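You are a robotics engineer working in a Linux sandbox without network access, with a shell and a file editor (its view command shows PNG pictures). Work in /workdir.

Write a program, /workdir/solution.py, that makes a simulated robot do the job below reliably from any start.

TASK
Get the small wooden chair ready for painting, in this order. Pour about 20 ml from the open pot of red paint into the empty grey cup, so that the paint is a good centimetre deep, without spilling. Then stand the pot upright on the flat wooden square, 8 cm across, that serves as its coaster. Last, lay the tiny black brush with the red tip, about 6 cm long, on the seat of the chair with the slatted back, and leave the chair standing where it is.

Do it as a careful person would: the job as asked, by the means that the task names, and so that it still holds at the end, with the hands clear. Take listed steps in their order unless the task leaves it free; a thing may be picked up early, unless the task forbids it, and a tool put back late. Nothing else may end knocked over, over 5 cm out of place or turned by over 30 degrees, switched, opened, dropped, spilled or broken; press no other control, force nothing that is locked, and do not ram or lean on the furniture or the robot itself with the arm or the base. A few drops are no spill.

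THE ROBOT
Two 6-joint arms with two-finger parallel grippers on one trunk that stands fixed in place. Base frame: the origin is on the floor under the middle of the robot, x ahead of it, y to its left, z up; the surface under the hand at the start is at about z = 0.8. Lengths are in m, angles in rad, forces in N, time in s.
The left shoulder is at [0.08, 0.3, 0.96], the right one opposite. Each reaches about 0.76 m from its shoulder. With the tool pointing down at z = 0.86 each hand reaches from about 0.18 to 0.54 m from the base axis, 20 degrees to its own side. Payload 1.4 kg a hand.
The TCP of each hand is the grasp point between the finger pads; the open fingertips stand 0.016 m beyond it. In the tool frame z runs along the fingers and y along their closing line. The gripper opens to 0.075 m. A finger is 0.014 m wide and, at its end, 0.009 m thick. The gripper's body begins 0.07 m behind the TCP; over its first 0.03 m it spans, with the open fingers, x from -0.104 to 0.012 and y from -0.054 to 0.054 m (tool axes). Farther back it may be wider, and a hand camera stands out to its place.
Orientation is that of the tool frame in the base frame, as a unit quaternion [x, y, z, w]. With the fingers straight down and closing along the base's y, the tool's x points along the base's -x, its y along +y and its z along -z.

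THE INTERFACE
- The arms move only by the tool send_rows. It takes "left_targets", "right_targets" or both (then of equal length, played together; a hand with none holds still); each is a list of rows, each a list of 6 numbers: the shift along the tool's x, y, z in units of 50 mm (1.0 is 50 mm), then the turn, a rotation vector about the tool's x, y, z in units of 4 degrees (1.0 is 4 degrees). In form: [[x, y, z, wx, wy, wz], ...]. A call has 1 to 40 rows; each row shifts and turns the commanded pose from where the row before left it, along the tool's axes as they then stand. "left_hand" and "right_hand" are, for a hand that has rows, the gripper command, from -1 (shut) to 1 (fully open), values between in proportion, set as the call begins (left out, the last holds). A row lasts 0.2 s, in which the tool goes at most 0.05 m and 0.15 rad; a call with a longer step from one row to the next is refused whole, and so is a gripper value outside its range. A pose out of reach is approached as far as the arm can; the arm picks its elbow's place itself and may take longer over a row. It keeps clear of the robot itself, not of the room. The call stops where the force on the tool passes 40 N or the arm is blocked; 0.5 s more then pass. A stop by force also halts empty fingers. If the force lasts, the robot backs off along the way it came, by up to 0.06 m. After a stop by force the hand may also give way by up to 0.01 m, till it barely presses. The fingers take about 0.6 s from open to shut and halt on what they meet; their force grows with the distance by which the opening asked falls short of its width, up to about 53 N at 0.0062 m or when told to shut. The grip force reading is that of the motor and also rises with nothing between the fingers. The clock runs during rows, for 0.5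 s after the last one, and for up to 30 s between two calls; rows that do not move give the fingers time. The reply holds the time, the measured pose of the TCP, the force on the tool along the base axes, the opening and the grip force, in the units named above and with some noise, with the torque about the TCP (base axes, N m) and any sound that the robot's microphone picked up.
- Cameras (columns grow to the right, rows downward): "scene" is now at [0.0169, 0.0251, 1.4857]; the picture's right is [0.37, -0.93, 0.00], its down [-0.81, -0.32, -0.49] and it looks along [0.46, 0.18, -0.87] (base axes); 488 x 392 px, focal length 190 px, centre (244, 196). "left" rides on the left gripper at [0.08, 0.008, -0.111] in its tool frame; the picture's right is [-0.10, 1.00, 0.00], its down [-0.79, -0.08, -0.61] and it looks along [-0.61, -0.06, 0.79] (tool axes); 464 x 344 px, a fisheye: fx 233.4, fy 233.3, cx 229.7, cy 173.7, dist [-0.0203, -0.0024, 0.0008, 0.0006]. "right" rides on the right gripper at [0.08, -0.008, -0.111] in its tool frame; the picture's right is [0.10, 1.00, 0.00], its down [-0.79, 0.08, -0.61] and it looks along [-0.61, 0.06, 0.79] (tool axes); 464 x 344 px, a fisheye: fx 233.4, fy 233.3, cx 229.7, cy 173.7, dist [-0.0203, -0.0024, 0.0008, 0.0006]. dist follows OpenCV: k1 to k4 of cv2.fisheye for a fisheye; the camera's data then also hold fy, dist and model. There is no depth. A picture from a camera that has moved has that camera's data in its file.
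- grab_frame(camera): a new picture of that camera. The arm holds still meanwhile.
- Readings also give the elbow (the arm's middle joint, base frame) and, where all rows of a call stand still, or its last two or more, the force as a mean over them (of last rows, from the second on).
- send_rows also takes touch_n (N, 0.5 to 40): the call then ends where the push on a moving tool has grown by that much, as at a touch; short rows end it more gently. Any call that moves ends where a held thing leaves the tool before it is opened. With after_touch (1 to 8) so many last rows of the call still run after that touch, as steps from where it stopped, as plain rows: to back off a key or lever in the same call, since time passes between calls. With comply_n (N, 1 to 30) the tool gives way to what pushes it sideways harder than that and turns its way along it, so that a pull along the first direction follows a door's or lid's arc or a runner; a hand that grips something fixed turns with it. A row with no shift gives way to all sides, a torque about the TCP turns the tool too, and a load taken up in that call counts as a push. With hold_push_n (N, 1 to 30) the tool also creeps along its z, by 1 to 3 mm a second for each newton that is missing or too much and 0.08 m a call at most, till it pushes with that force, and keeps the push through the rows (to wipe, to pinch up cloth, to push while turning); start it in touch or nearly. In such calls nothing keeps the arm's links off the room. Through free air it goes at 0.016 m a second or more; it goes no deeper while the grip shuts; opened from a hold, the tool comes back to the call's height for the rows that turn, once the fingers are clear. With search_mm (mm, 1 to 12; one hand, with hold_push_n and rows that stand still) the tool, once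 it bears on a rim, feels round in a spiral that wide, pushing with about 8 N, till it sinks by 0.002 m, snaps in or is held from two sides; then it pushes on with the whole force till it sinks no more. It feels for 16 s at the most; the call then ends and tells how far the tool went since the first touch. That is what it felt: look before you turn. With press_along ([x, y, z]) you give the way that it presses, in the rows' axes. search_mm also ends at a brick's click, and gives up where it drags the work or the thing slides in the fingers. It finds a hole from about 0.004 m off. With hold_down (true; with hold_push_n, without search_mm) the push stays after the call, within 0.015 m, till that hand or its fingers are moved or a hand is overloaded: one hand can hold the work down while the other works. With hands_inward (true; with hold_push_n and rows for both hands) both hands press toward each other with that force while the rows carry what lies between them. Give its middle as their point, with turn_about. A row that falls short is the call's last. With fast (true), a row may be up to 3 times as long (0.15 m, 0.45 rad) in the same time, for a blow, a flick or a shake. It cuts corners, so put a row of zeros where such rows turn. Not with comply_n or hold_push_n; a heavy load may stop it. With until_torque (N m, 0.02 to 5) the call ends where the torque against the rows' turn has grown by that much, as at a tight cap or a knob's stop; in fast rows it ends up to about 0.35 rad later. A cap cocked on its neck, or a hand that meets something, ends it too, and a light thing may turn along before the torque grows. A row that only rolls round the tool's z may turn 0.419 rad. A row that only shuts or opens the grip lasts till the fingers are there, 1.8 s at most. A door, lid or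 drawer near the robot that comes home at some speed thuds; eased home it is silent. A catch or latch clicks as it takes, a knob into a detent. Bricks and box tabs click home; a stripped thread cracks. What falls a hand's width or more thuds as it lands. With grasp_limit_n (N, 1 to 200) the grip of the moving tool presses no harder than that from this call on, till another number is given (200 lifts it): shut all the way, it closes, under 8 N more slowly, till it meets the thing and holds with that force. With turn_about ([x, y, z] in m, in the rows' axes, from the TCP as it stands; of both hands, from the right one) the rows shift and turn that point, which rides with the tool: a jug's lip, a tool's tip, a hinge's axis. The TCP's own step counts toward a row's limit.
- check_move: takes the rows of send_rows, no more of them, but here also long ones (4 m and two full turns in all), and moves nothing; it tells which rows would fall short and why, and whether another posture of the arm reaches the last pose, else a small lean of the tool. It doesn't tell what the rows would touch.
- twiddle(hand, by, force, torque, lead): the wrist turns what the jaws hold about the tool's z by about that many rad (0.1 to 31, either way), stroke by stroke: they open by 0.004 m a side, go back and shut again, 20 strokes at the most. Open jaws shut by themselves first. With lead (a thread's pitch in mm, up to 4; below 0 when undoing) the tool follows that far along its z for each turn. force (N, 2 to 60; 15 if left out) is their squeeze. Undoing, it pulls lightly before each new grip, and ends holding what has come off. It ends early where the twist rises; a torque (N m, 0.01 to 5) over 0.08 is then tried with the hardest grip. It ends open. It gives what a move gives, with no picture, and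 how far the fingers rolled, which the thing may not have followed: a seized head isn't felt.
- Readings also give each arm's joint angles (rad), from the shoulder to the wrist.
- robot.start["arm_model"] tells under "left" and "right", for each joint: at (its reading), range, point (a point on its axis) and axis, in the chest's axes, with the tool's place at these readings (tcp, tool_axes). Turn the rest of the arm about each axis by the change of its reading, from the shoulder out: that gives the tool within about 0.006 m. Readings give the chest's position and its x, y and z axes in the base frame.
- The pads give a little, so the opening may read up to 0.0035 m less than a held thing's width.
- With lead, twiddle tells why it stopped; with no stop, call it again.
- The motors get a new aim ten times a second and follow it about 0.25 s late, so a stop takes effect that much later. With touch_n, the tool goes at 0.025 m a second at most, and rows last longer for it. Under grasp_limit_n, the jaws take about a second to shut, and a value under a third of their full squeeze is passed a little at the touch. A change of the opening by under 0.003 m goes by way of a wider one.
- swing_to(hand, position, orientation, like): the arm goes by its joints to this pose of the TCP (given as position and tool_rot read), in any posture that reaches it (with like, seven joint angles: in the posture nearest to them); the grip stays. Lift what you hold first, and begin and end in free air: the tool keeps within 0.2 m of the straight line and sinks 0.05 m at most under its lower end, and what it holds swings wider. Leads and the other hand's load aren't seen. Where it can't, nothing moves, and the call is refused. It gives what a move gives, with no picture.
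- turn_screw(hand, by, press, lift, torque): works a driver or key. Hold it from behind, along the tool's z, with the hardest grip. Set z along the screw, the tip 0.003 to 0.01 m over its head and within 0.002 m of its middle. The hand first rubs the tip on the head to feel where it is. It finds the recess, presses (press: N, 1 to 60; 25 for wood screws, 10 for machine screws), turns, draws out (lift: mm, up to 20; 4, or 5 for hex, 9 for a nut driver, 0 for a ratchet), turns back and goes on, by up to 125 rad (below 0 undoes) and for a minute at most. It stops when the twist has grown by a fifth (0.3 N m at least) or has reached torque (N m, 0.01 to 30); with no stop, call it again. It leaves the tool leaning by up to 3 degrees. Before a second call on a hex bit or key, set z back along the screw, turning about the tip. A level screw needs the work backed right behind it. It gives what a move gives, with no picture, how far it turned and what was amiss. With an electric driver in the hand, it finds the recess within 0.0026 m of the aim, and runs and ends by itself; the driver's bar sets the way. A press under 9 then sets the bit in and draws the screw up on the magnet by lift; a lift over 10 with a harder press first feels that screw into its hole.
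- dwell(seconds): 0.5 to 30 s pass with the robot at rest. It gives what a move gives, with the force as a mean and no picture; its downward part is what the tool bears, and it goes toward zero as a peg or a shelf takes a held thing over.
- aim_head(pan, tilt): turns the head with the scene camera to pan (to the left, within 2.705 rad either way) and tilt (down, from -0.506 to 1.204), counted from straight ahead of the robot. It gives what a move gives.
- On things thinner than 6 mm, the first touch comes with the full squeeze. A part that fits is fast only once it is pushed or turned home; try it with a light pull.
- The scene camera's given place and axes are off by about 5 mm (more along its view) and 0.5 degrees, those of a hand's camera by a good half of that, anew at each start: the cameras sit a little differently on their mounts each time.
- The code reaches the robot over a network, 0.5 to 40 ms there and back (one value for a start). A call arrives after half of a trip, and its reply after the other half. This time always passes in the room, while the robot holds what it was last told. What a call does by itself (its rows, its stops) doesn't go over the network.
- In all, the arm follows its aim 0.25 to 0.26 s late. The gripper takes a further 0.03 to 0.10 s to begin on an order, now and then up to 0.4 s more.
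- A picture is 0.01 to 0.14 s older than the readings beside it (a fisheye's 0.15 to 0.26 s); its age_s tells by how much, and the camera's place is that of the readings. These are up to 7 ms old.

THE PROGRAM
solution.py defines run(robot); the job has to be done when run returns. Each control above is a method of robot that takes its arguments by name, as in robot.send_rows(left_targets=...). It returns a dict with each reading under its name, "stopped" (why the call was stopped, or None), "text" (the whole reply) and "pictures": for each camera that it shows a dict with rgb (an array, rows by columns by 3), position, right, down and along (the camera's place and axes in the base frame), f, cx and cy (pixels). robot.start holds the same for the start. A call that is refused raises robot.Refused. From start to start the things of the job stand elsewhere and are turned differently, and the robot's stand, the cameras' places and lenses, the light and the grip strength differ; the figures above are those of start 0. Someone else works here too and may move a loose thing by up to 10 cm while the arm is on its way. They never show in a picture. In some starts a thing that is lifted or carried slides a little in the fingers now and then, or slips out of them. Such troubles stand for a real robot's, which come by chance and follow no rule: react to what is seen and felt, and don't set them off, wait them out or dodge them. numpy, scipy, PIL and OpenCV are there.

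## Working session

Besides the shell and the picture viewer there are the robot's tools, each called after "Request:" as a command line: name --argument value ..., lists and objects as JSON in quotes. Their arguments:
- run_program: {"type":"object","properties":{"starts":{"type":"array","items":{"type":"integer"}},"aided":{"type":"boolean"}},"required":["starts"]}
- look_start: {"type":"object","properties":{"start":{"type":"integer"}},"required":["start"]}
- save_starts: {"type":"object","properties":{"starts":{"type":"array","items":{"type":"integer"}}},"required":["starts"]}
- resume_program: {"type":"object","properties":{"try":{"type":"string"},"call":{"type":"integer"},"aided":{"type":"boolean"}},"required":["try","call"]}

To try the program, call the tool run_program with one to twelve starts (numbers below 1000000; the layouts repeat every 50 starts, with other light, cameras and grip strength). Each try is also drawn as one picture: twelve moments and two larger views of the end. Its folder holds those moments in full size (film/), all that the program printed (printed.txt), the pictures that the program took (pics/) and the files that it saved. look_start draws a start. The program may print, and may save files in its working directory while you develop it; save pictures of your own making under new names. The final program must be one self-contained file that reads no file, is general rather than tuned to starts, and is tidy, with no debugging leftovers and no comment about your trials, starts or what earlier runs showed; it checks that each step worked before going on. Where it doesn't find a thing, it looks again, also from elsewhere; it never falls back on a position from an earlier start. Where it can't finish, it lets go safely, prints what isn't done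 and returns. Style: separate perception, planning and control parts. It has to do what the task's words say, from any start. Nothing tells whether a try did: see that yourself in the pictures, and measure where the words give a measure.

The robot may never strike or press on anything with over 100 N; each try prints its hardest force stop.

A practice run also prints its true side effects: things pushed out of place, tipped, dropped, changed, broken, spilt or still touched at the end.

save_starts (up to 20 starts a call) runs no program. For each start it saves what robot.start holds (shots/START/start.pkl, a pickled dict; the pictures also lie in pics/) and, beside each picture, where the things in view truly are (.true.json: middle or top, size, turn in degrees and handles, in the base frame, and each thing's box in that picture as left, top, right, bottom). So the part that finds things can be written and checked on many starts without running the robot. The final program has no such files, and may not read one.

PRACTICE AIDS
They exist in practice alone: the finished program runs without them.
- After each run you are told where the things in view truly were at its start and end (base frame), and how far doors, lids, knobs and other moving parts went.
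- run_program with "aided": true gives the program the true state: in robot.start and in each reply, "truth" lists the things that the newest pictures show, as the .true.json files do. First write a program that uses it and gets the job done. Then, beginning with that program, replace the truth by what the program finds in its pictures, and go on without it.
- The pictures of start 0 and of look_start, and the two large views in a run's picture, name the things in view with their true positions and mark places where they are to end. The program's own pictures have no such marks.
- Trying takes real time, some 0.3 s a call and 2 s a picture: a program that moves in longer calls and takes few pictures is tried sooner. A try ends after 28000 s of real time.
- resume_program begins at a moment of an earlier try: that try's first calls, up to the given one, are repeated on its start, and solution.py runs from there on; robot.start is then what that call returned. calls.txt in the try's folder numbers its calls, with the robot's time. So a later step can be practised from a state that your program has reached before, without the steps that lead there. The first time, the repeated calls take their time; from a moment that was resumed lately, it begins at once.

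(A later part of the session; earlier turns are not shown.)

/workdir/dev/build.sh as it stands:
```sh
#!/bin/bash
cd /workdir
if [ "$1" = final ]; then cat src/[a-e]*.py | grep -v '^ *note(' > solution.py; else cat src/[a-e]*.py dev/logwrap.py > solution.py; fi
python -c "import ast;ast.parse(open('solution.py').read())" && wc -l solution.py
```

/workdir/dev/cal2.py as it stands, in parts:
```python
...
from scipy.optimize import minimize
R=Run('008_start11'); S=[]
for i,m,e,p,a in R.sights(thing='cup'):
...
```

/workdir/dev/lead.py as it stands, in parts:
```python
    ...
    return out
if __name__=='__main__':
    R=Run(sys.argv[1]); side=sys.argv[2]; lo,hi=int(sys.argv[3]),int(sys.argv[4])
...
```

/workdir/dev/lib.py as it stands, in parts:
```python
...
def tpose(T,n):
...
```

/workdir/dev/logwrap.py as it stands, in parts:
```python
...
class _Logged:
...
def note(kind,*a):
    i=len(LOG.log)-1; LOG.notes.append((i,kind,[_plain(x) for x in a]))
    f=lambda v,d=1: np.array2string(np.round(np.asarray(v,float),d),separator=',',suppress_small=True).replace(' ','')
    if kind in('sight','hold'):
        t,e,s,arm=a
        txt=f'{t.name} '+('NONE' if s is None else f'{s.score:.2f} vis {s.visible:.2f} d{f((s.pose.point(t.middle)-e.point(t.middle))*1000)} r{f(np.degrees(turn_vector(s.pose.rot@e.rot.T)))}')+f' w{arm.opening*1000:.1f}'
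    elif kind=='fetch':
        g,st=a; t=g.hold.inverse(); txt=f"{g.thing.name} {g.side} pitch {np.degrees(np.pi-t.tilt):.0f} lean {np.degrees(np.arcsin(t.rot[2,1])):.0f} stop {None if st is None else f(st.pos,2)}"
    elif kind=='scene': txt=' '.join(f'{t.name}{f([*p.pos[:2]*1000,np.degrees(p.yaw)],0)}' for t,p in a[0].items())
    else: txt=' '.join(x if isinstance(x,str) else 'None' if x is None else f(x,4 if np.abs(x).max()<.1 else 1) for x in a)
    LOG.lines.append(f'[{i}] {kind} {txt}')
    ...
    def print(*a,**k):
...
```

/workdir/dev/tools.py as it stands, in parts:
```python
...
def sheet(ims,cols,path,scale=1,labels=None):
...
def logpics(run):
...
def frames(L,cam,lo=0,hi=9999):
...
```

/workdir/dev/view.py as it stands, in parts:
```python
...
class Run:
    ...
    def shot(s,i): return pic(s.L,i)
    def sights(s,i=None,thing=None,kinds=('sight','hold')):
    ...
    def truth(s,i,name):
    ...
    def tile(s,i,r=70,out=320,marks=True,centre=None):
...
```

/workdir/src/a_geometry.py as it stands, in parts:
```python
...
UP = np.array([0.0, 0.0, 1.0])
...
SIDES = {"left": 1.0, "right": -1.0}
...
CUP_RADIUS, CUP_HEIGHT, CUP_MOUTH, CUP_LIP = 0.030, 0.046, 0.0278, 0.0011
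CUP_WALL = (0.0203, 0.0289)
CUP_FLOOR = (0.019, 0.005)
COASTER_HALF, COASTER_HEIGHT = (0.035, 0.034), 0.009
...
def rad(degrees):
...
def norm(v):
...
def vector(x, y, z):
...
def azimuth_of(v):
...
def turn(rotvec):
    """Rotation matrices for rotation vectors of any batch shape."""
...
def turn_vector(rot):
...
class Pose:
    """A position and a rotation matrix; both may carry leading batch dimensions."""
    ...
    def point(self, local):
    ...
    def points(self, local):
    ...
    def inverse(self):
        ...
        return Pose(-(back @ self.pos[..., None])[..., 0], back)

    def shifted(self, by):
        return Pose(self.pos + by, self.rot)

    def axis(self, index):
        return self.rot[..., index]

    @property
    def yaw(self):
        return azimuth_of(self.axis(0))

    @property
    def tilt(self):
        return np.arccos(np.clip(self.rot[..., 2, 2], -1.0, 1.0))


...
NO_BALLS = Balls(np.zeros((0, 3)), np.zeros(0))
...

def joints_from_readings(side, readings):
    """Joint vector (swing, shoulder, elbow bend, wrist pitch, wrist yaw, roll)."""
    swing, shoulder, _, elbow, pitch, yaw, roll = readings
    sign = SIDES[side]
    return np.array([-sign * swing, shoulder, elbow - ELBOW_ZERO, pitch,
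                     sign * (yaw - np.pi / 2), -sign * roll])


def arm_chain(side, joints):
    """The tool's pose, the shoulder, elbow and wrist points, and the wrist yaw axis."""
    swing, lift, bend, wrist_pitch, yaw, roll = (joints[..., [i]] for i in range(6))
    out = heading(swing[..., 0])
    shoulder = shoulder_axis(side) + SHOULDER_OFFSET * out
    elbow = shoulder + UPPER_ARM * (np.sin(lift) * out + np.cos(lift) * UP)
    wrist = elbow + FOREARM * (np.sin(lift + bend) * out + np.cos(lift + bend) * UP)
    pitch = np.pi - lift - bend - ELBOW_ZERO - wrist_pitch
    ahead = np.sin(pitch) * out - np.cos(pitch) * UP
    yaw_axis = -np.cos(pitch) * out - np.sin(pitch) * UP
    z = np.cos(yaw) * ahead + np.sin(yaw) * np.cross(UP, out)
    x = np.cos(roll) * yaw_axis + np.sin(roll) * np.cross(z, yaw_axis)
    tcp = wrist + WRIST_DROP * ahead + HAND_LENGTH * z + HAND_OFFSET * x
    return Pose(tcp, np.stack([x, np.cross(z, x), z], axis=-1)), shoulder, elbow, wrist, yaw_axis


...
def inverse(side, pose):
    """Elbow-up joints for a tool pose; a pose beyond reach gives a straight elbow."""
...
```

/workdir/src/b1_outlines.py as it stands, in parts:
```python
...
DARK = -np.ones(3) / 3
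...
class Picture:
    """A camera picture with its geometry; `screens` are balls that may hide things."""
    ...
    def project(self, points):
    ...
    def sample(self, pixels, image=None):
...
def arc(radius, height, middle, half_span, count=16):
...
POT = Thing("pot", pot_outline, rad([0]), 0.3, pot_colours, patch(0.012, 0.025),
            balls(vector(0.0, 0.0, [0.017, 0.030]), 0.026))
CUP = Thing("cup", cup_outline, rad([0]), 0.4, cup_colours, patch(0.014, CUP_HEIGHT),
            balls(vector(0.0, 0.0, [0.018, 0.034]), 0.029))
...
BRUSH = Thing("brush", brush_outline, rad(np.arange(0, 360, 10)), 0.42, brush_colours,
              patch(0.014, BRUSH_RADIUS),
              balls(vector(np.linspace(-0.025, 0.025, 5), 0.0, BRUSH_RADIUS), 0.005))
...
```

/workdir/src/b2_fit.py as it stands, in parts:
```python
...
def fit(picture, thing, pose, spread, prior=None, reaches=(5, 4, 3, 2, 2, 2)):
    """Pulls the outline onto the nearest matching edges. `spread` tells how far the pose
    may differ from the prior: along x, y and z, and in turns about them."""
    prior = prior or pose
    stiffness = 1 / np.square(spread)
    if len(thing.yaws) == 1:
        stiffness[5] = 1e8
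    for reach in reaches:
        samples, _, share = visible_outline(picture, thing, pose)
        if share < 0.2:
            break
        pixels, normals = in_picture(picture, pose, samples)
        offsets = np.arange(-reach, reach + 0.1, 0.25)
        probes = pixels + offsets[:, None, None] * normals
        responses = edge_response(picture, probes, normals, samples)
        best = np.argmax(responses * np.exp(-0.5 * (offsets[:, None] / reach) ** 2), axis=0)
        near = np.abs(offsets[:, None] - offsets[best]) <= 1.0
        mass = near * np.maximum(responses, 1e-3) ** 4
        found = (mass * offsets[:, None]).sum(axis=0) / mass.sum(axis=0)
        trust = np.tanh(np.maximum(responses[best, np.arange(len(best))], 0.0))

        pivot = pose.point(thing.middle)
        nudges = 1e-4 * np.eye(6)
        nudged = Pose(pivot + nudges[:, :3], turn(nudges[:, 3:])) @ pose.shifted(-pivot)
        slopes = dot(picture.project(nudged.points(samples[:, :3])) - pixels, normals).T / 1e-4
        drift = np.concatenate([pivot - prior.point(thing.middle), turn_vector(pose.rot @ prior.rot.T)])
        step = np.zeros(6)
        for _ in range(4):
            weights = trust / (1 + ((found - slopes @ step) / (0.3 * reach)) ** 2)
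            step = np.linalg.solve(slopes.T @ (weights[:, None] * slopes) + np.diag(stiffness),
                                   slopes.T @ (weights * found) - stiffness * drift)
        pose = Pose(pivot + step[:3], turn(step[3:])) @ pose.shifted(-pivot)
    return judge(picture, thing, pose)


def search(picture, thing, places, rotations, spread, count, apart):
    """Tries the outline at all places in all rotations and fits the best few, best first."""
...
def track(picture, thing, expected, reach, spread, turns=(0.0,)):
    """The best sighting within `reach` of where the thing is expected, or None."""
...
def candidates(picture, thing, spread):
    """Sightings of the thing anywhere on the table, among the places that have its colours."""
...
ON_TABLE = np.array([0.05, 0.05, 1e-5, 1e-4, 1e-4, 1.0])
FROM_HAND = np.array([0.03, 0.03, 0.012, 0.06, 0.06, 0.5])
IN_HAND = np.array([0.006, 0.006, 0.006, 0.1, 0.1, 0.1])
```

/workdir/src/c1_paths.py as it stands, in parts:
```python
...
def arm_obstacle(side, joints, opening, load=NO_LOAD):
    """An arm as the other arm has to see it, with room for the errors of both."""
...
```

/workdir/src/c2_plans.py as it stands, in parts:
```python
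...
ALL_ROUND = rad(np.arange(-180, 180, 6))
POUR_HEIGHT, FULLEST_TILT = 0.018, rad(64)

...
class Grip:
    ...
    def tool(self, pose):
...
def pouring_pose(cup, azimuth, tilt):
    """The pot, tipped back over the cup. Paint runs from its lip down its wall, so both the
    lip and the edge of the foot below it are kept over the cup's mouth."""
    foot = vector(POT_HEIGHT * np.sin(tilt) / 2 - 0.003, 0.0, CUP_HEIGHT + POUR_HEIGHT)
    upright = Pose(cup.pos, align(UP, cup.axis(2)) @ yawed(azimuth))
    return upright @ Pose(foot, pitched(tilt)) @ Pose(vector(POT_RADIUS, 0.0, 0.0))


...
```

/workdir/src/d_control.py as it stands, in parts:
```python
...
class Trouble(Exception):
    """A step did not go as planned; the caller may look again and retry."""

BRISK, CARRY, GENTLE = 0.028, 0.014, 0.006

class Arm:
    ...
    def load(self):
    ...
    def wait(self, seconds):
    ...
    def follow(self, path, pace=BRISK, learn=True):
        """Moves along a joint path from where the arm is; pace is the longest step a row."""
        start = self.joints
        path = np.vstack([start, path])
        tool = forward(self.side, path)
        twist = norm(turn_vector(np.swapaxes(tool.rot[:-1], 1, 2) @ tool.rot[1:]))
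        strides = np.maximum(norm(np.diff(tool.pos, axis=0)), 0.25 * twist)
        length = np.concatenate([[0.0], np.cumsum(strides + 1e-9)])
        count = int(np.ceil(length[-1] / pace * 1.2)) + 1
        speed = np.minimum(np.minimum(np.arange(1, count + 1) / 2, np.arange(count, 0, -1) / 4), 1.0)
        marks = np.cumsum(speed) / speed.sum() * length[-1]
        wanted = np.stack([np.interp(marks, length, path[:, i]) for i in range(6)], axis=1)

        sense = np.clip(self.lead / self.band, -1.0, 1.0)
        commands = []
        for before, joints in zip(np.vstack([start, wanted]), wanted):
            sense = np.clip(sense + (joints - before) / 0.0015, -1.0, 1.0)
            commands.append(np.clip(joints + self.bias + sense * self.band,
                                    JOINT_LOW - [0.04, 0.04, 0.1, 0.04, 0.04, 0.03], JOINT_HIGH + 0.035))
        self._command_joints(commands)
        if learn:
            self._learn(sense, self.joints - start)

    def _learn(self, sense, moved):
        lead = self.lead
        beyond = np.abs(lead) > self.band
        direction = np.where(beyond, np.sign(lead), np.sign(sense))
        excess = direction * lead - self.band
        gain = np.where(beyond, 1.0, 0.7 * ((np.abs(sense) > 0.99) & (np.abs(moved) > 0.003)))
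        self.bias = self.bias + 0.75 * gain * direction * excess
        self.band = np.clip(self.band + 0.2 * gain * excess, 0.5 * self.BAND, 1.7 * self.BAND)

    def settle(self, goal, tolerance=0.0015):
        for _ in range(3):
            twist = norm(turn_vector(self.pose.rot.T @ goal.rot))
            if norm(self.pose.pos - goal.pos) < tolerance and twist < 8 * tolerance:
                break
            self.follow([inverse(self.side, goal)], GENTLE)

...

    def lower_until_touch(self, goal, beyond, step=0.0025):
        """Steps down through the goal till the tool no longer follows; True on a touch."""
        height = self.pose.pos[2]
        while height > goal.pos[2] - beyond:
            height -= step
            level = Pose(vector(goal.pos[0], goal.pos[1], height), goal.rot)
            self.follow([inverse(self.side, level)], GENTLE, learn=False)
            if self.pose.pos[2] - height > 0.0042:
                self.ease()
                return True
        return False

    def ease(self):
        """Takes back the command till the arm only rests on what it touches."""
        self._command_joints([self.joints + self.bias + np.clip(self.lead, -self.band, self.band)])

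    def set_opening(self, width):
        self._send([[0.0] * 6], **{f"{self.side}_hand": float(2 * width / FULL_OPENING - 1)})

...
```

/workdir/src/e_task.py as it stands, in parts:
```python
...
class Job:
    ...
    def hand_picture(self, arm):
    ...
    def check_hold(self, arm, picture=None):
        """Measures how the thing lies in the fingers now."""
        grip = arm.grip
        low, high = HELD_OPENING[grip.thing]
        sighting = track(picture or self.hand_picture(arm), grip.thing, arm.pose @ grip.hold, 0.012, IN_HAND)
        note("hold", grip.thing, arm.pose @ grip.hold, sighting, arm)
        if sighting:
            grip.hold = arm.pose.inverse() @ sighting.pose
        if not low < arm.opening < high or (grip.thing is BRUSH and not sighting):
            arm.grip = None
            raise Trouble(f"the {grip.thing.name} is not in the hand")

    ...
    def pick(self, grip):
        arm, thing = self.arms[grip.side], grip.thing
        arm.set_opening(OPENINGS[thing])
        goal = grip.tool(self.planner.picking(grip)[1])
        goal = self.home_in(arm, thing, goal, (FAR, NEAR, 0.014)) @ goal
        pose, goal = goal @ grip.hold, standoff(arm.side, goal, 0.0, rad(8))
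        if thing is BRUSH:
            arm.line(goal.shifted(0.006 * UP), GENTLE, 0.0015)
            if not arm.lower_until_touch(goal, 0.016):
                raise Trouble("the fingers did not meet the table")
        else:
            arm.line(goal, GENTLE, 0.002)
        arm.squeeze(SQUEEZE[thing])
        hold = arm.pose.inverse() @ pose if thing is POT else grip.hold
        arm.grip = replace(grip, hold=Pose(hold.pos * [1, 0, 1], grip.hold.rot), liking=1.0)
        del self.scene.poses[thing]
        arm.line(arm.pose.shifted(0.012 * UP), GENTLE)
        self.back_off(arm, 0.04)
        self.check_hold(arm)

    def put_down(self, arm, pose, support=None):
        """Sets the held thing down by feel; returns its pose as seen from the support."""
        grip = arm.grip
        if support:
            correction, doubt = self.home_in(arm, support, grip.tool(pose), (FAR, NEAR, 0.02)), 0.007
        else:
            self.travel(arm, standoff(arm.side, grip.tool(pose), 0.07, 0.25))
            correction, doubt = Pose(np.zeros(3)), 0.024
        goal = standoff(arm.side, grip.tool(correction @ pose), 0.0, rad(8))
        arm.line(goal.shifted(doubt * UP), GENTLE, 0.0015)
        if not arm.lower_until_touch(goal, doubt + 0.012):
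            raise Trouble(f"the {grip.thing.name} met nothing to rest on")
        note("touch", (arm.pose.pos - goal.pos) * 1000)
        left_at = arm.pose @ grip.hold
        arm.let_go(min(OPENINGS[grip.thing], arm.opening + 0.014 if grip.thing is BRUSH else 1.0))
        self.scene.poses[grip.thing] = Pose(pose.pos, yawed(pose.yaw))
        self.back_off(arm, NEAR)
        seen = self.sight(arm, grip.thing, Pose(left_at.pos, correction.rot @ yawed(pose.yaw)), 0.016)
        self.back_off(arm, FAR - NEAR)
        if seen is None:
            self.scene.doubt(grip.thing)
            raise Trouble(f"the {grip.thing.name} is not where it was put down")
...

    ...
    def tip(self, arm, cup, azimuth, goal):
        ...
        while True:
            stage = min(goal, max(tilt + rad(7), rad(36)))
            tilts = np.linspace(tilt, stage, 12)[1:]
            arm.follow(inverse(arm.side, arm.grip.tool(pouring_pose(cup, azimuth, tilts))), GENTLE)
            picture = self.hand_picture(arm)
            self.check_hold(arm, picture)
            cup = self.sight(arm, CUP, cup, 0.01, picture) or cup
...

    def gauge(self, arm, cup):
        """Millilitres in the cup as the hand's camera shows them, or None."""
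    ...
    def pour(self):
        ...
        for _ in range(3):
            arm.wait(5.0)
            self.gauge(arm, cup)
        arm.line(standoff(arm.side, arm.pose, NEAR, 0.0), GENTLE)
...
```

```bash
cd /workdir; cat > dev/ed.py <<'EOF'
def sub(path, old, new, count=1):
    path='/workdir/src/'+path
    s=open(path).read(); assert old in s, (path, old); open(path,'w').write(s.replace(old,new,count))
def between(path, start, end, new):
    path='/workdir/src/'+path
    s=open(path).read(); a=s.index(start); b=s.index(end,a+1) if end else len(s); open(path,'w').write(s[:a]+new+s[b:])
EOF
python - <<'EOF'
from dev.ed import *
sub('a_geometry.py','CUP_FLOOR = (0.019, 0.005)','CUP_FLOOR = (0.0197, 0.0032)')
sub('b2_fit.py','''    may differ from the prior: along x, y and z, and in turns about them."""''','''    may differ from the prior: along the thing's x, y and z, and in turns about them."""''')
sub('b2_fit.py','''        trust = np.tanh(''','''        trust = 0.25 * np.tanh(''')
sub('b2_fit.py','''        nudges = 1e-4 * np.eye(6)
''','''        nudges = 1e-4 * axes.T
''')
sub('b2_fit.py','''    prior = prior or pose
''','''    prior = prior or pose
    axes = np.kron(np.eye(2), prior.rot)
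''')
sub('b2_fit.py','''        drift = np.concatenate([pivot - prior.point(thing.middle), turn_vector(pose.rot @ prior.rot.T)])
''','''        drift = np.append(pivot - prior.point(thing.middle), turn_vector(pose.rot @ prior.rot.T)) @ axes
''')
sub('b2_fit.py','''        pose = Pose(pivot + step[:3], turn(step[3:])) @ pose.shifted(-pivot)''','''        step = axes @ step
        pose = Pose(pivot + step[:3], turn(step[3:])) @ pose.shifted(-pivot)''')
sub('b2_fit.py','IN_HAND = np.array([0.006, 0.006, 0.006, 0.1, 0.1, 0.1])','IN_HAND = {POT: np.array([0.005, 0.003, 0.005, 0.04, 0.1, 0.1]),\n           BRUSH: np.array([0.008, 0.003, 0.0002, 0.001, 0.03, 0.03])}')
sub('e_task.py','0.012, IN_HAND)','0.012, IN_HAND[grip.thing])')
sub('c2_plans.py','POUR_HEIGHT, FULLEST_TILT = 0.018, rad(64)','POUR_HEIGHT, FULLEST_TILT = 0.013, rad(64)')
sub('c2_plans.py','POT_HEIGHT * np.sin(tilt) / 2 - 0.003, 0.0','POT_HEIGHT * np.sin(tilt) / 2, 0.0')
between('d_control.py','    @property\n    def joints','    @property\n    def opening','''    @property
    def joints(self):
        return inverse(self.side, self.pose)

''')
between('a_geometry.py','def joints_from_readings','def arm_chain','')
sub('a_geometry.py','''    """The tool's pose, the shoulder, elbow and wrist points, and the wrist yaw axis."""''','''    """The tool's pose, the shoulder, elbow and wrist points, and the wrist yaw axis, for
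    joints given as swing, shoulder, elbow bend, wrist pitch, wrist yaw and roll."""''')
between('d_control.py','        count = int(np.ceil(length[-1]','        marks =','''        count = int(np.ceil(length[-1] / pace)) + 4
        speed = np.minimum(np.minimum(np.arange(1, count + 1) / 2.5, (np.arange(count, 0, -1) / 6) ** 1.5), 1.0)
''')
sub('d_control.py','''            sense = np.clip(sense + (joints - before) / 0.0015, -1.0, 1.0)''','''            sense = np.clip(sense + np.clip((joints - before) / 0.0015, -1.0, 1.0), -1.0, 1.0)''')
sub('d_control.py','''        if learn:
''','''        note("moved", pace, (self.pose.pos - tool.pos[-1]) * 1000, length[-1] * 1000, learn)
        if learn:
''')
sub('d_control.py','self.bias + 0.75 * gain','self.bias + 0.55 * gain')
sub('d_control.py','for _ in range(3):\n            twist','for _ in range(2):\n            twist')
between('d_control.py','    def lower_until_touch','    def set_opening','''    def lower_until_touch(self, goal, beyond, step=0.0025):
        """Steps down through the goal till the tool no longer follows; True on a touch."""
        height = self.pose.pos[2]
        while height > goal.pos[2] - beyond:
            height -= step
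            level = Pose(vector(goal.pos[0], goal.pos[1], height), goal.rot)
            self.follow([inverse(self.side, level)], GENTLE, learn=False)
            if self.pose.pos[2] - height > 0.0042:
                return True
        return False

    def ease(self, lift):
        """Takes back the command till the arm stops pressing and rises by `lift`."""
        self.follow([inverse(self.side, self.pose.shifted(lift * UP))], GENTLE, learn=False)

''')
sub('e_task.py','''                raise Trouble("the fingers did not meet the table")
''','''                raise Trouble("the fingers did not meet the table")
            arm.ease(0.0)
''')
sub('e_task.py','''        left_at = arm.pose @ grip.hold
''','''        left_at = arm.pose @ grip.hold
        arm.ease(0.001)
        note("eased", (arm.pose.pos - goal.pos) * 1000)
''')
sub('e_task.py','''pouring_pose(cup, azimuth, tilts))), GENTLE)''','''pouring_pose(cup, azimuth, tilts))),
                       TIPPING if stage > rad(38) else GENTLE)''')
sub('e_task.py','max(tilt + rad(7), rad(36))','max(tilt + rad(6), rad(35))')
sub('e_task.py','''            for _ in range(3):
                arm.wait(2.0)
                self.hand_picture(arm)
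''','''            arm.wait(5.0)
''')
sub('e_task.py','''        for _ in range(3):
            arm.wait(5.0)
            self.gauge(arm, cup)
''','''        arm.wait(15.0)
        self.gauge(arm, cup)
''')
sub('d_control.py','BRISK, CARRY, GENTLE = 0.028, 0.014, 0.006','BRISK, CARRY, GENTLE, TIPPING = 0.028, 0.014, 0.006, 0.0025')
s=open('/workdir/dev/logwrap.py').read()
s=s.replace("    f=lambda v,d=1:","    if kind=='moved': return\n    f=lambda v,d=1:")
open('/workdir/dev/logwrap.py','w').write(s)
EOF
cat > dev/sum.py <<'EOF'
from dev.view import *
import re
def summary(name):
    R=Run(name); T=open(f'runs/{name}/notes.txt').read().split('\n')
    keep=[l for l in T if re.search(r'NONE|fetch|touch|eased|depth|on coaster|on seat|Trying|Not done|cpu',l)]
    print('==',name,' | '.join(re.sub(r' +',' ',l).replace('fetch ','').replace('pitch ','p').replace('lean ','l').replace(' stop None','') for l in keep))
if __name__=='__main__':
    for d in sorted(glob.glob(f'runs/{sys.argv[1]}*'),key=lambda x:int(x.split('start')[1])): summary(d[5:])
EOF
dev/build.sh
```

```text
1689 solution.py
```

Request:
run_program --starts '[12,13,16,18,19]' --aided true

```text
start 12: the program ran to its end; ended at 32 s after 11 calls; force stops 0; side effects: none; picture: runs/009_start12/film.png
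truly, at the start (base frame, m): pot of red paint middle [0.633, -0.021, 0.823], turned -120.0 degrees; paint mixing cup middle [0.46, -0.007, 0.823], turned -167.0 degrees; seat blank middle [0.567, -0.256, 0.804], turned -148.0 degrees; stubby brush middle [0.61, 0.112, 0.802], turned 28.0 degrees; small wooden chair middle [0.544, 0.333, 0.885], turned 111.0 degrees; rinsing glass middle [0.715, 0.305, 0.846], turned 180.0 degrees; lid of the green paint middle [0.72, 0.195, 0.845], turned 180.0 degrees; pot of green paint middle [0.72, 0.195, 0.823], turned 180.0 degrees; model table middle [0.76, 0.425, 0.85], turned 172.0 degrees; lid of the red paint middle [0.75, 0.1, 0.806], turned -180.0 degrees; lid of the blue paint middle [0.8, 0.195, 0.845], turned 180.0 degrees; pot of blue paint middle [0.8, 0.195, 0.823], turned 180.0 degrees
truly, at the end (base frame, m): pot of red paint middle [0.633, -0.021, 0.823], turned -120.0 degrees; paint mixing cup middle [0.46, -0.007, 0.823], turned -167.0 degrees; seat blank middle [0.567, -0.256, 0.804], turned -148.0 degrees; small wooden chair middle [0.544, 0.333, 0.885], turned 111.0 degrees
[6] Trying again: there is no way to take the pot where it is needed.
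[7] Trying again: there is no way to take the pot where it is needed.
[8] Trying again: there is no way to take the pot where it is needed.
[9] Trying again: there is no way to take the pot where it is needed.
[10] Trying again: there is no way to take the pot where it is needed.
[11] Trying again: there is no way to take the pot where it is needed.
[11] Not done: pouring the paint; standing the pot on its coaster; laying the brush on the chair.

start 13: the program ran to its end; ended at 28 s after 11 calls; force stops 0; side effects: none; picture: runs/009_start13/film.png
truly, at the start (base frame, m): pot of red paint middle [0.453, -0.091, 0.823], turned -33.0 degrees; paint mixing cup middle [0.576, -0.003, 0.823], turned -65.0 degrees; seat blank middle [0.567, -0.215, 0.804], turned 6.0 degrees; stubby brush middle [0.428, 0.171, 0.802], turned 172.0 degrees; small wooden chair middle [0.509, 0.312, 0.885], turned 89.0 degrees; rinsing glass middle [0.715, 0.305, 0.846], turned 180.0 degrees; lid of the green paint middle [0.72, 0.195, 0.845], turned 180.0 degrees; pot of green paint middle [0.72, 0.195, 0.823], turned 180.0 degrees; model table middle [0.76, 0.425, 0.85], turned 172.0 degrees; lid of the red paint middle [0.75, 0.1, 0.806], turned -180.0 degrees; lid of the blue paint middle [0.8, 0.195, 0.845], turned 180.0 degrees; pot of blue paint middle [0.8, 0.195, 0.823], turned 180.0 degrees
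truly, at the end (base frame, m): pot of red paint middle [0.453, -0.091, 0.823], turned -33.0 degrees; paint mixing cup middle [0.576, -0.003, 0.823], turned -65.0 degrees; seat blank middle [0.567, -0.215, 0.804], turned 6.0 degrees; stubby brush middle [0.428, 0.171, 0.802], turned 172.0 degrees; small wooden chair middle [0.509, 0.312, 0.885], turned 89.0 degrees
[6] Trying again: there is no way to take the pot where it is needed.
[7] Trying again: there is no way to take the pot where it is needed.
[8] Trying again: there is no way to take the pot where it is needed.
[9] Trying again: there is no way to take the pot where it is needed.
[10] Trying again: there is no way to take the pot where it is needed.
[11] Trying again: there is no way to take the pot where it is needed.
[11] Not done: pouring the paint; standing the pot on its coaster; laying the brush on the chair.

start 16: the program ran to its end; ended at 427 s after 208 calls; force stops 0; side effects: spilled 31 ml or g; something was spilt; picture: runs/009_start16/film.png
truly, at the start (base frame, m): pot of red paint middle [0.432, -0.087, 0.823], turned 6.0 degrees; paint mixing cup middle [0.556, -0.021, 0.823], turned -55.0 degrees; seat blank middle [0.538, -0.187, 0.804], turned 61.0 degrees; stubby brush middle [0.424, -0.003, 0.802], turned -62.0 degrees; small wooden chair middle [0.409, 0.211, 0.885], turned 179.0 degrees; rinsing glass middle [0.665, 0.305, 0.846], turned 180.0 degrees; lid of the green paint middle [0.67, 0.195, 0.845], turned 180.0 degrees; pot of green paint middle [0.67, 0.195, 0.823], turned 180.0 degrees; model table middle [0.71, 0.425, 0.85], turned 172.0 degrees; lid of the blue paint middle [0.75, 0.195, 0.845], turned 180.0 degrees; pot of blue paint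 middle [0.75, 0.195, 0.823], turned 180.0 degrees; lid of the red paint middle [0.7, 0.1, 0.806], turned -180.0 degrees; red art brush middle [0.825, 0.265, 0.805], turned 3.0 degrees; blue art brush middle [0.83, 0.305, 0.805], turned -3.0 degrees; beeswax block middle [0.675, 0.64, 0.811], turned -85.0 degrees; model stool middle [0.88, 0.39, 0.837], turned -168.0 degrees
truly, at the end (base frame, m): pot of red paint middle [0.538, -0.185, 0.832], turned -122.0 degrees; paint mixing cup middle [0.556, -0.021, 0.823], turned -55.0 degrees; seat blank middle [0.538, -0.187, 0.804], turned 61.0 degrees; stubby brush middle [0.409, 0.192, 0.873], turned -31.0 degrees; small wooden chair middle [0.409, 0.211, 0.885], turned 179.0 degrees
truly, parts that move: teach arm upper link turns from 0 (shut) to 60 (open) degrees: -0 at the start, -0 to -0 on the way, -0 at the end; teach arm fore link turns from 0 (shut) to 100 (open) degrees: 0 at the start, 0 to 0 on the way, 0 at the end; teach arm hand turns from 0 (shut) to 110 (open) degrees: 0 at the start, 0 to 0 on the way, 0 at the end
[57] Trying again: the left arm cannot go straight to [0.718 0.09  0.858].

start 18: the program ran to its end; ended at 29 s after 11 calls; force stops 0; side effects: none; picture: runs/009_start18/film.png
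truly, at the start (base frame, m): pot of red paint middle [0.568, -0.108, 0.823], turned -56.0 degrees; paint mixing cup middle [0.55, 0.128, 0.823], turned -81.0 degrees; seat blank middle [0.638, -0.21, 0.804], turned 0.0 degrees; stubby brush middle [0.412, 0.008, 0.802], turned -38.0 degrees; small wooden chair middle [0.527, 0.285, 0.885], turned 84.0 degrees; rinsing glass middle [0.715, 0.305, 0.846], turned 180.0 degrees; lid of the green paint middle [0.72, 0.195, 0.845], turned 180.0 degrees; pot of green paint middle [0.72, 0.195, 0.823], turned 180.0 degrees; model table middle [0.76, 0.425, 0.85], turned 172.0 degrees; lid of the red paint middle [0.75, 0.1, 0.806], turned -180.0 degrees; lid of the blue paint middle [0.8, 0.195, 0.845], turned 180.0 degrees; pot of blue paint middle [0.8, 0.195, 0.823], turned 180.0 degrees
truly, at the end (base frame, m): pot of red paint middle [0.568, -0.108, 0.823], turned -56.0 degrees; paint mixing cup middle [0.55, 0.128, 0.823], turned -81.0 degrees; seat blank middle [0.638, -0.21, 0.804], turned 0.0 degrees; stubby brush middle [0.412, 0.008, 0.802], turned -38.0 degrees; small wooden chair middle [0.527, 0.285, 0.885], turned 84.0 degrees
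[6] Trying again: there is no way to take the pot where it is needed.
[7] Trying again: there is no way to take the pot where it is needed.
[8] Trying again: there is no way to take the pot where it is needed.
[9] Trying again: there is no way to take the pot where it is needed.
[10] Trying again: there is no way to take the pot where it is needed.
[11] Trying again: there is no way to take the pot where it is needed.
[11] Not done: pouring the paint; standing the pot on its coaster; laying the brush on the chair.

start 19: the program crashed; ended at 326 s after 141 calls; force stops 0; side effects: spilled 33 ml or g; red paint is still touched; something was spilt; picture: runs/009_start19/film.png
truly, at the start (base frame, m): pot of red paint middle [0.546, -0.081, 0.823], turned 70.0 degrees; paint mixing cup middle [0.477, 0.004, 0.823], turned -25.0 degrees; seat blank middle [0.532, -0.293, 0.804], turned -114.0 degrees; stubby brush middle [0.302, 0.18, 0.802], turned 80.0 degrees; small wooden chair middle [0.401, 0.22, 0.885], turned -127.0 degrees; rinsing glass middle [0.615, 0.305, 0.846], turned 180.0 degrees; lid of the green paint middle [0.62, 0.195, 0.845], turned 180.0 degrees; pot of green paint middle [0.62, 0.195, 0.823], turned 180.0 degrees; model table middle [0.66, 0.425, 0.85], turned 172.0 degrees; lid of the blue paint middle [0.7, 0.195, 0.845], turned 180.0 degrees; pot of blue paint middle [0.7, 0.195, 0.823], turned 180.0 degrees; lid of the red paint middle [0.65, 0.1, 0.806], turned -180.0 degrees; red art brush middle [0.775, 0.265, 0.805], turned 3.0 degrees; blue art brush middle [0.78, 0.305, 0.805], turned -3.0 degrees; model stool middle [0.83, 0.39, 0.837], turned -168.0 degrees; beeswax block middle [0.625, 0.64,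 0.811], turned -85.0 degrees
truly, at the end (base frame, m): pot of red paint middle [0.577, 0.091, 0.986], turned -96.0 degrees; paint mixing cup middle [0.477, 0.004, 0.823], turned -25.0 degrees; seat blank middle [0.532, -0.293, 0.804], turned -114.0 degrees; stubby brush middle [0.302, 0.18, 0.802], turned 80.0 degrees; small wooden chair middle [0.403, 0.22, 0.885], turned -126.0 degrees; lid of the green paint middle [0.62, 0.195, 0.845], turned 180.0 degrees; lid of the red paint middle [0.638, 0.088, 0.806], turned 176.0 degrees; pot of green paint middle [0.62, 0.195, 0.823], turned 180.0 degrees; lid of the blue paint middle [0.7, 0.195, 0.845], turned 180.0 degrees; pot of blue paint middle [0.7, 0.195, 0.823], turned 180.0 degrees; rinsing glass middle [0.615, 0.305, 0.846], turned 180.0 degrees; stirring stick middle [0.83, 0.145, 0.802], turned -4.0 degrees; red art brush middle [0.775, 0.265, 0.805], turned 3.0 degrees; teach arm upper link middle [0.913, 0.008, 0.927], turned to -0.0 degrees (shut 0.0, open 60.0); blue art brush middle [0.78, 0.305, 0.805], turned -3.0 degrees; model table middle [0.66, 0.425, 0.85], turned 172.0 degrees
truly, parts that move: teach arm fore link turns from 0 (shut) to 100 (open) degrees: 0 at the start, 0 to 0 on the way, 0 at the end; teach arm hand turns from 0 (shut) to 110 (open) degrees: 0 at the start, 0 to 0 on the way, 0 at the end; teach arm upper link turns from 0 (shut) to 60 (open) degrees: -0 at the start, -0 to -0 on the way, -0 at the end; teach arm swivel turns from 0 (shut) to -45 (open) degrees: -0 at the start, -0 to -0 on the way, -0 at the end
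 call last):
  File "solution.py", line 1628, in carry_out
    step()
    ~~~~^^
  File "solution.py", line 1585, in pour
    cup = self.home_in(arm, CUP, arm.grip.tool(pouring_pose(cup, azimuth, rest)), (FAR, NEAR), 0.0) @ cup
          ~~~~~~~~~~~~^^^^^^^^^^^^^^^^^^^^^^^^^^^^^^^^^^^^^^^^^^^^^^^^^^^^^^^^^^^^^^^^^^^^^^^^^^^^^
  File "solution.py", line 1477, in home_in
    arm.line(above, CARRY if distance == NEAR else GENTLE)
    ~~~~~~~~^^^^^^^^^^^^^^^^^^^^^^^^^^^^^^^^^^^^^^^^^^^^^^
  File "solution.py", line 1332, in line
    self.follow(path[1:], pace)
    ~~~~~~~~~~~^^^^^^^^^^^^^^^^
  File "solution.py", line 1306, in follow
    self._command_joints(commands)
    ~~~~~~~~~~~~~~~~~~~~^^^^^^^^^^
  File "solution.py", line 1285, in _command_joints
    self._send(batch)
    ~~~~~~~~~~^^^^^^^
  File "solution.py", line 1266, in _send
    raise Trouble(f"the {self.side} arm stopped: {self.reading['stopped'] or 'out of reach'}")
<run_path>.Trouble: the left arm stopped: stopped in row 11 (left hand): the arm was blocked; the commanded pose is now the measured one

During handling of the above exception, another exception occurred:

Traceback (most recent call last):
  File "solution.py", line 1687, in run
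    try: _run(lr)
         ~~~~^^^^
  File "solution.py", line 1640, in run
    while steps and job.carry_out(steps[0][0]):
                    ~~~~~~~~~~~~~^^^^^^^^^^^^^
  File "solution.py", line 1632, in carry_out
    self.recover()
    ~~~~~~~~~~~~^^
  File "solution.py", line 1621, in recover
    self.back_off(arm, NEAR)
    ~~~~~~~~~~~~~^^^^^^^^^^^
  File "solution.py", line 1488, in back_off
    arm.line(standoff(arm.side, arm.pose, distance, 3.5 * distance), CARRY)
    ~~~~~~~~^^^^^^^^^^^^^^^^^^^^^^^^^^^^^^^^^^^^^^^^^^^^^^^^^^^^^^^^^^^^^^^
  File "solution.py", line 1332, in line
    self.follow(path[1:], pace)
    ~~~~~~~~~~~^^^^^^^^^^^^^^^^
  File "solution.py", line 1306, in follow
    self._command_joints(commands)
    ~~~~~~~~~~~~~~~~~~~~^^^^^^^^^^
  File "solution.py", line 1285, in _command_joints
    self._send(batch)
    ~~~~~~~~~~^^^^^^^
  File "solution.py", line 1266, in _send
    raise Trouble(f"the {self.side} arm stopped: {self.reading['stopped'] or 'out of reach'}")
<run_path>.Trouble: the left arm stopped: out of reach
```

```bash
cd /workdir; for s in 12 13 16 18 19; do grep -m1 scene runs/009_start$s/notes.txt; done; grep -n "sight cup" runs/009_start16/notes.txt | head -4;  grep -n "sight cup" runs/009_start19/notes.txt | head -3; python - <<'EOF'
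from dev.view import *
ims=[]
for s in (12,13,16,18,19):
    R=Run(f'009_start{s}'); ims.append(cv2.resize(R.shot(6)['rgb'][170:330,100:420],None,fx=2,fy=2,interpolation=cv2.INTER_CUBIC))
R=Run('009_start16'); i=[j for j,m,e,p,a in R.sights(thing='cup')][0]
ims.append(np.hstack([R.tile(i,80),R.tile([j for j,m,e,p,a in R.sights(thing='cup')][1],80)]))
sheet(ims,2,'pics/a.png')
EOF
```

```text
[6] scene pot[639.,-23.,-1.] cup[719.,92.,-16.] coaster[571.,-260.,31.] chair[540.,328.,-159.]
[6] scene pot[455.,-91.,-2.] cup[712.,96.,-18.] coaster[568.,-215.,7.] brush[427.,169.,172.] chair[496.,310.,179.]
[6] scene pot[432.,-85.,-1.] cup[665.,95.,-15.] coaster[536.,-184.,62.] brush[424.,-1.,-63.] chair[408.,203.,-89.]
[6] scene pot[562.,-102.,-0.] cup[704.,100.,-19.] coaster[629.,-202.,1.] brush[406.,11.,-37.] chair[511.,289.,173.]
[6] scene pot[542.,-79.,7.] cup[613.,97.,-13.] coaster[528.,-292.,-23.] brush[295.,180.,80.] chair[399.,214.,-35.]
17:[55] sight cup 0.57 vis 1.00 d[20.7,1.7,-24.1] r[0.8,-1.5,-0.] w46.0
19:[57] sight cup 0.60 vis 1.00 d[15.9,-2.6,-13.8] r[-1.,-4.9,-0.1] w46.0
33:[96] sight cup 0.65 vis 1.00 d[24.8,-5.5,-28.5] r[0.1,-2.,0.] w45.3
35:[98] sight cup 0.59 vis 1.00 d[11.7,4.5,-9.] r[0.3,-5.,0.] w45.3
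21:[64] sight cup 0.55 vis 1.00 d[12.9,-4.,-26.1] r[0.2,1.5,-0.] w45.2
23:[66] sight cup 0.62 vis 1.00 d[19.5,0.6,-19.9] r[-1.3,-2.4,0.] w45.2
24:[68] sight cup 0.61 vis 1.00 d[5.8,2.7,-2.2] r[-1.5,-4.7,0.] w45.2
```

View /workdir/pics/a.png

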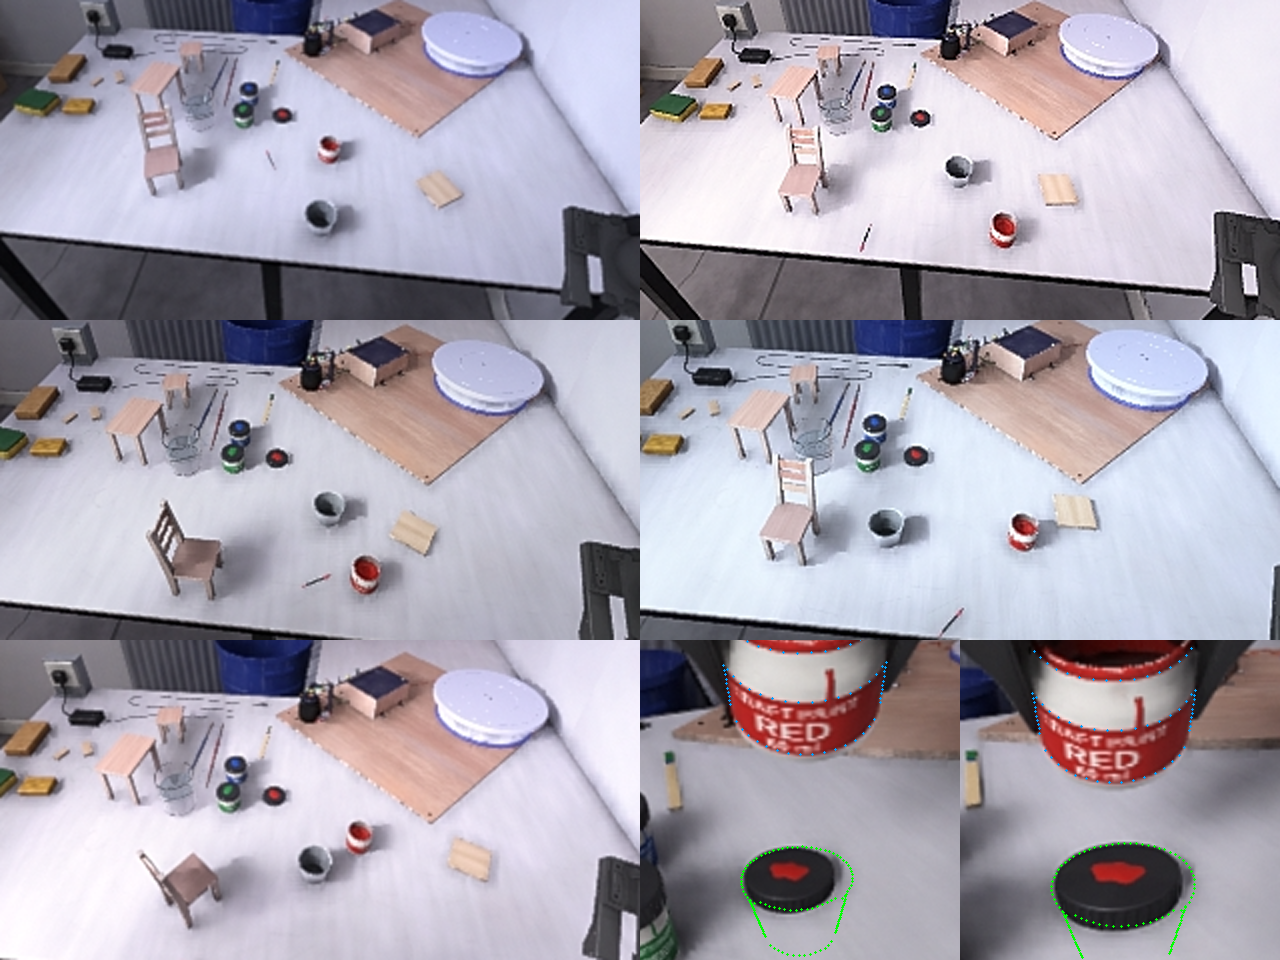

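```bash
cd /workdir; cat > dev/heads.py <<'EOF'
from dev.view import *
import os
def screens_of(rd):
    b=NO_BALLS
    for s in SIDES:
        p=Pose(np.array(rd[f'{s}_position']),Rotation.from_quat(rd[f'{s}_tool_rot']).as_matrix()); b=b+arm_obstacle(s,inverse(s,p),.075)
    return b
def alltruth(L,upto):
    T={}
    for n,k,r in L[:upto+1]:
        for t in r.get('truth',[]): T[t['name']]=t
    for n,k,r in L[upto+1:]:
        for t in r.get('truth',[]): T.setdefault(t['name'],t)
    return T
def slim(rd): return {k:v for k,v in rd.items() if k.endswith(('position','tool_rot'))}
def build():
    H=pickle.load(open('dev/heads.pkl','rb')) if os.path.exists('dev/heads.pkl') else {}
    if not H:
        from dev.data import D
        for s in D: H[f'D{s}']=(D[s]['scene'],None,D[s]['truth'])
        for s in range(20): st=load(s); H[f'S{s}']=(st['pictures']['scene'],slim(st),truth(s))
    for d in sorted(glob.glob('runs/*/notes.txt')):
        name=d.split('/')[1]
        if name in H: continue
        L=logpics(name)
        if 'truth' not in L[0][2]: continue
        i,sh=frames(L,'scene',1)[0]; H[name]=(sh,None,alltruth(L,i))
    pickle.dump(H,open('dev/heads.pkl','wb')); return H
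def picture(h): return Picture(h[0],screens_of(h[1]) if h[1] else NO_BALLS)
if __name__=='__main__': print(len(build()))
EOF
python -m dev.heads; cat > dev/f1.py <<'EOF'
from dev.heads import *
H=build()
CUP.colours=lambda spots:((spots@DARK).max(-1)>-.75)
def feats(P,pose):
    eye=pose.inverse().point(P.camera.pos); fa=azimuth_of(eye)
    def col(pts): return P.sample(P.project(pose.points(pts)))
    ring=col(arc(.021,CUP_HEIGHT,fa+np.pi,np.pi*.95,20)); mid=col(np.vstack([arc(r,CUP_HEIGHT,0,np.pi*.9,8) for r in (.003,.009,.015)]))
    wall=col(np.vstack([arc(r,z,fa,.9,7) for r,z in((.0225,.012),(.0245,.022),(.026,.032))]))
    ch=lambda c:np.ptp(c,axis=-1)/(c.max(-1)+.25); L=lambda c:c.mean(-1)
    return [np.percentile(ch(mid),90),np.percentile(ch(ring),80),np.percentile(ch(wall),70),L(mid).min(),np.median(L(mid)),np.percentile(L(ring),15),np.median(L(ring)),np.percentile(L(ring),85),np.median(L(wall))]
rows={}
for k,h in H.items():
    P=picture(h); tp=tpose(h[2],'cup')
    if tp is None: continue
    for c in candidates(P,CUP,ON_TABLE):
        near=min(h[2].values(),key=lambda t:norm(P.project(np.array(t['centre']))-P.project(c.pose.point([0,0,.035]))))
        lab='CUP' if norm(c.pose.pos-tp.pos)<.02 else near['name'].replace('paint mixing cup','near cup')
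        rows.setdefault(lab,[]).append([c.merit]+feats(P,c.pose))
from dev.data import D
for s in D:
    for lab,cam,shot,rd in D[s]['views']:
        if lab=='cup':
            P=Picture(shot); x=track(P,CUP,tpose(D[s]['truth'],'cup'),.035,FROM_HAND)
            if x and x.visible>.9: rows.setdefault('hand CUP',[]).append([x.merit]+feats(P,x.pose))
for nm,lab in (('009_start16','hand lid'),('009_start19','hand lid'),('008_start11','hand CUP2')):
    R=Run(nm)
    for j,m,e,p,a in R.sights(thing='cup'):
        if p is not None: rows.setdefault(lab,[]).append([a[2][2]]+feats(Picture(R.shot(j)),p))
print('merit chmid chring chwall Lmin Lmid Lr15 Lr50 Lr85 Lwall')
for k,v in rows.items():
    v=np.array(v)
    if len(v)>2: print(f'{k[:22]:22s}{len(v):3d}',' '.join(f'{a:.2f}-{b:.2f}' for a,b in zip(v.min(0),v.max(0))))
EOF
time python -m dev.f1
```

```text
37
merit chmid chring chwall Lmin Lmid Lr15 Lr50 Lr85 Lwall
lid of the blue paint  15 0.43-0.97 0.03-0.46 0.03-0.20 0.02-0.29 0.19-0.65 0.32-0.71 0.11-0.64 0.16-0.74 0.22-0.80 0.28-0.88
lid of the green paint 26 0.44-0.96 0.04-0.47 0.05-0.19 0.02-0.27 0.12-0.27 0.25-0.50 0.13-0.25 0.15-0.54 0.17-0.63 0.28-0.95
lid of the red paint   53 0.48-0.91 0.10-0.52 0.06-0.16 0.00-0.08 0.14-0.50 0.22-0.59 0.09-0.44 0.13-0.61 0.17-0.79 0.70-1.12
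CUP                    41 0.47-0.94 0.02-0.13 0.03-0.14 0.01-0.10 0.08-0.27 0.15-0.52 0.07-0.32 0.18-0.50 0.38-0.75 0.51-0.98
pot of red paint       35 0.43-0.72 0.44-0.60 0.31-0.53 0.01-0.46 0.13-0.36 0.19-0.78 0.17-0.38 0.41-0.63 0.58-1.07 0.40-0.91
near cup               20 0.41-0.83 0.02-0.48 0.02-0.12 0.01-0.06 0.02-0.47 0.24-0.63 0.11-0.60 0.17-0.73 0.23-0.80 0.66-1.10
pot of blue paint      25 0.43-0.96 0.02-0.47 0.04-0.28 0.01-0.28 0.12-0.64 0.26-0.71 0.12-0.68 0.17-0.74 0.22-0.85 0.28-0.80
pot of green paint     39 0.42-0.95 0.08-0.48 0.07-0.22 0.01-0.25 0.04-0.27 0.18-0.71 0.13-0.29 0.15-0.44 0.16-0.73 0.27-1.09
small wooden chair     13 0.41-0.68 0.02-0.23 0.05-0.20 0.01-0.16 0.15-0.54 0.31-0.83 0.21-0.59 0.28-0.69 0.40-0.91 0.46-1.00
hand CUP               22 0.47-0.94 0.03-0.40 0.03-0.36 0.02-0.09 0.05-0.58 0.18-0.74 0.07-0.51 0.15-0.70 0.28-0.89 0.36-1.07
hand lid               20 0.42-0.95 0.13-0.72 0.02-0.65 0.01-0.37 0.15-0.76 0.24-1.04 0.15-0.76 0.20-1.03 0.23-1.17 0.33-1.53
hand CUP2              26 0.60-1.00 0.04-0.28 0.05-0.30 0.03-0.05 0.05-0.24 0.15-0.29 0.10-0.22 0.24-0.34 0.32-0.47 0.38-0.51
real	0m31.336s
user	0m33.289s
sys	0m2.016s
```

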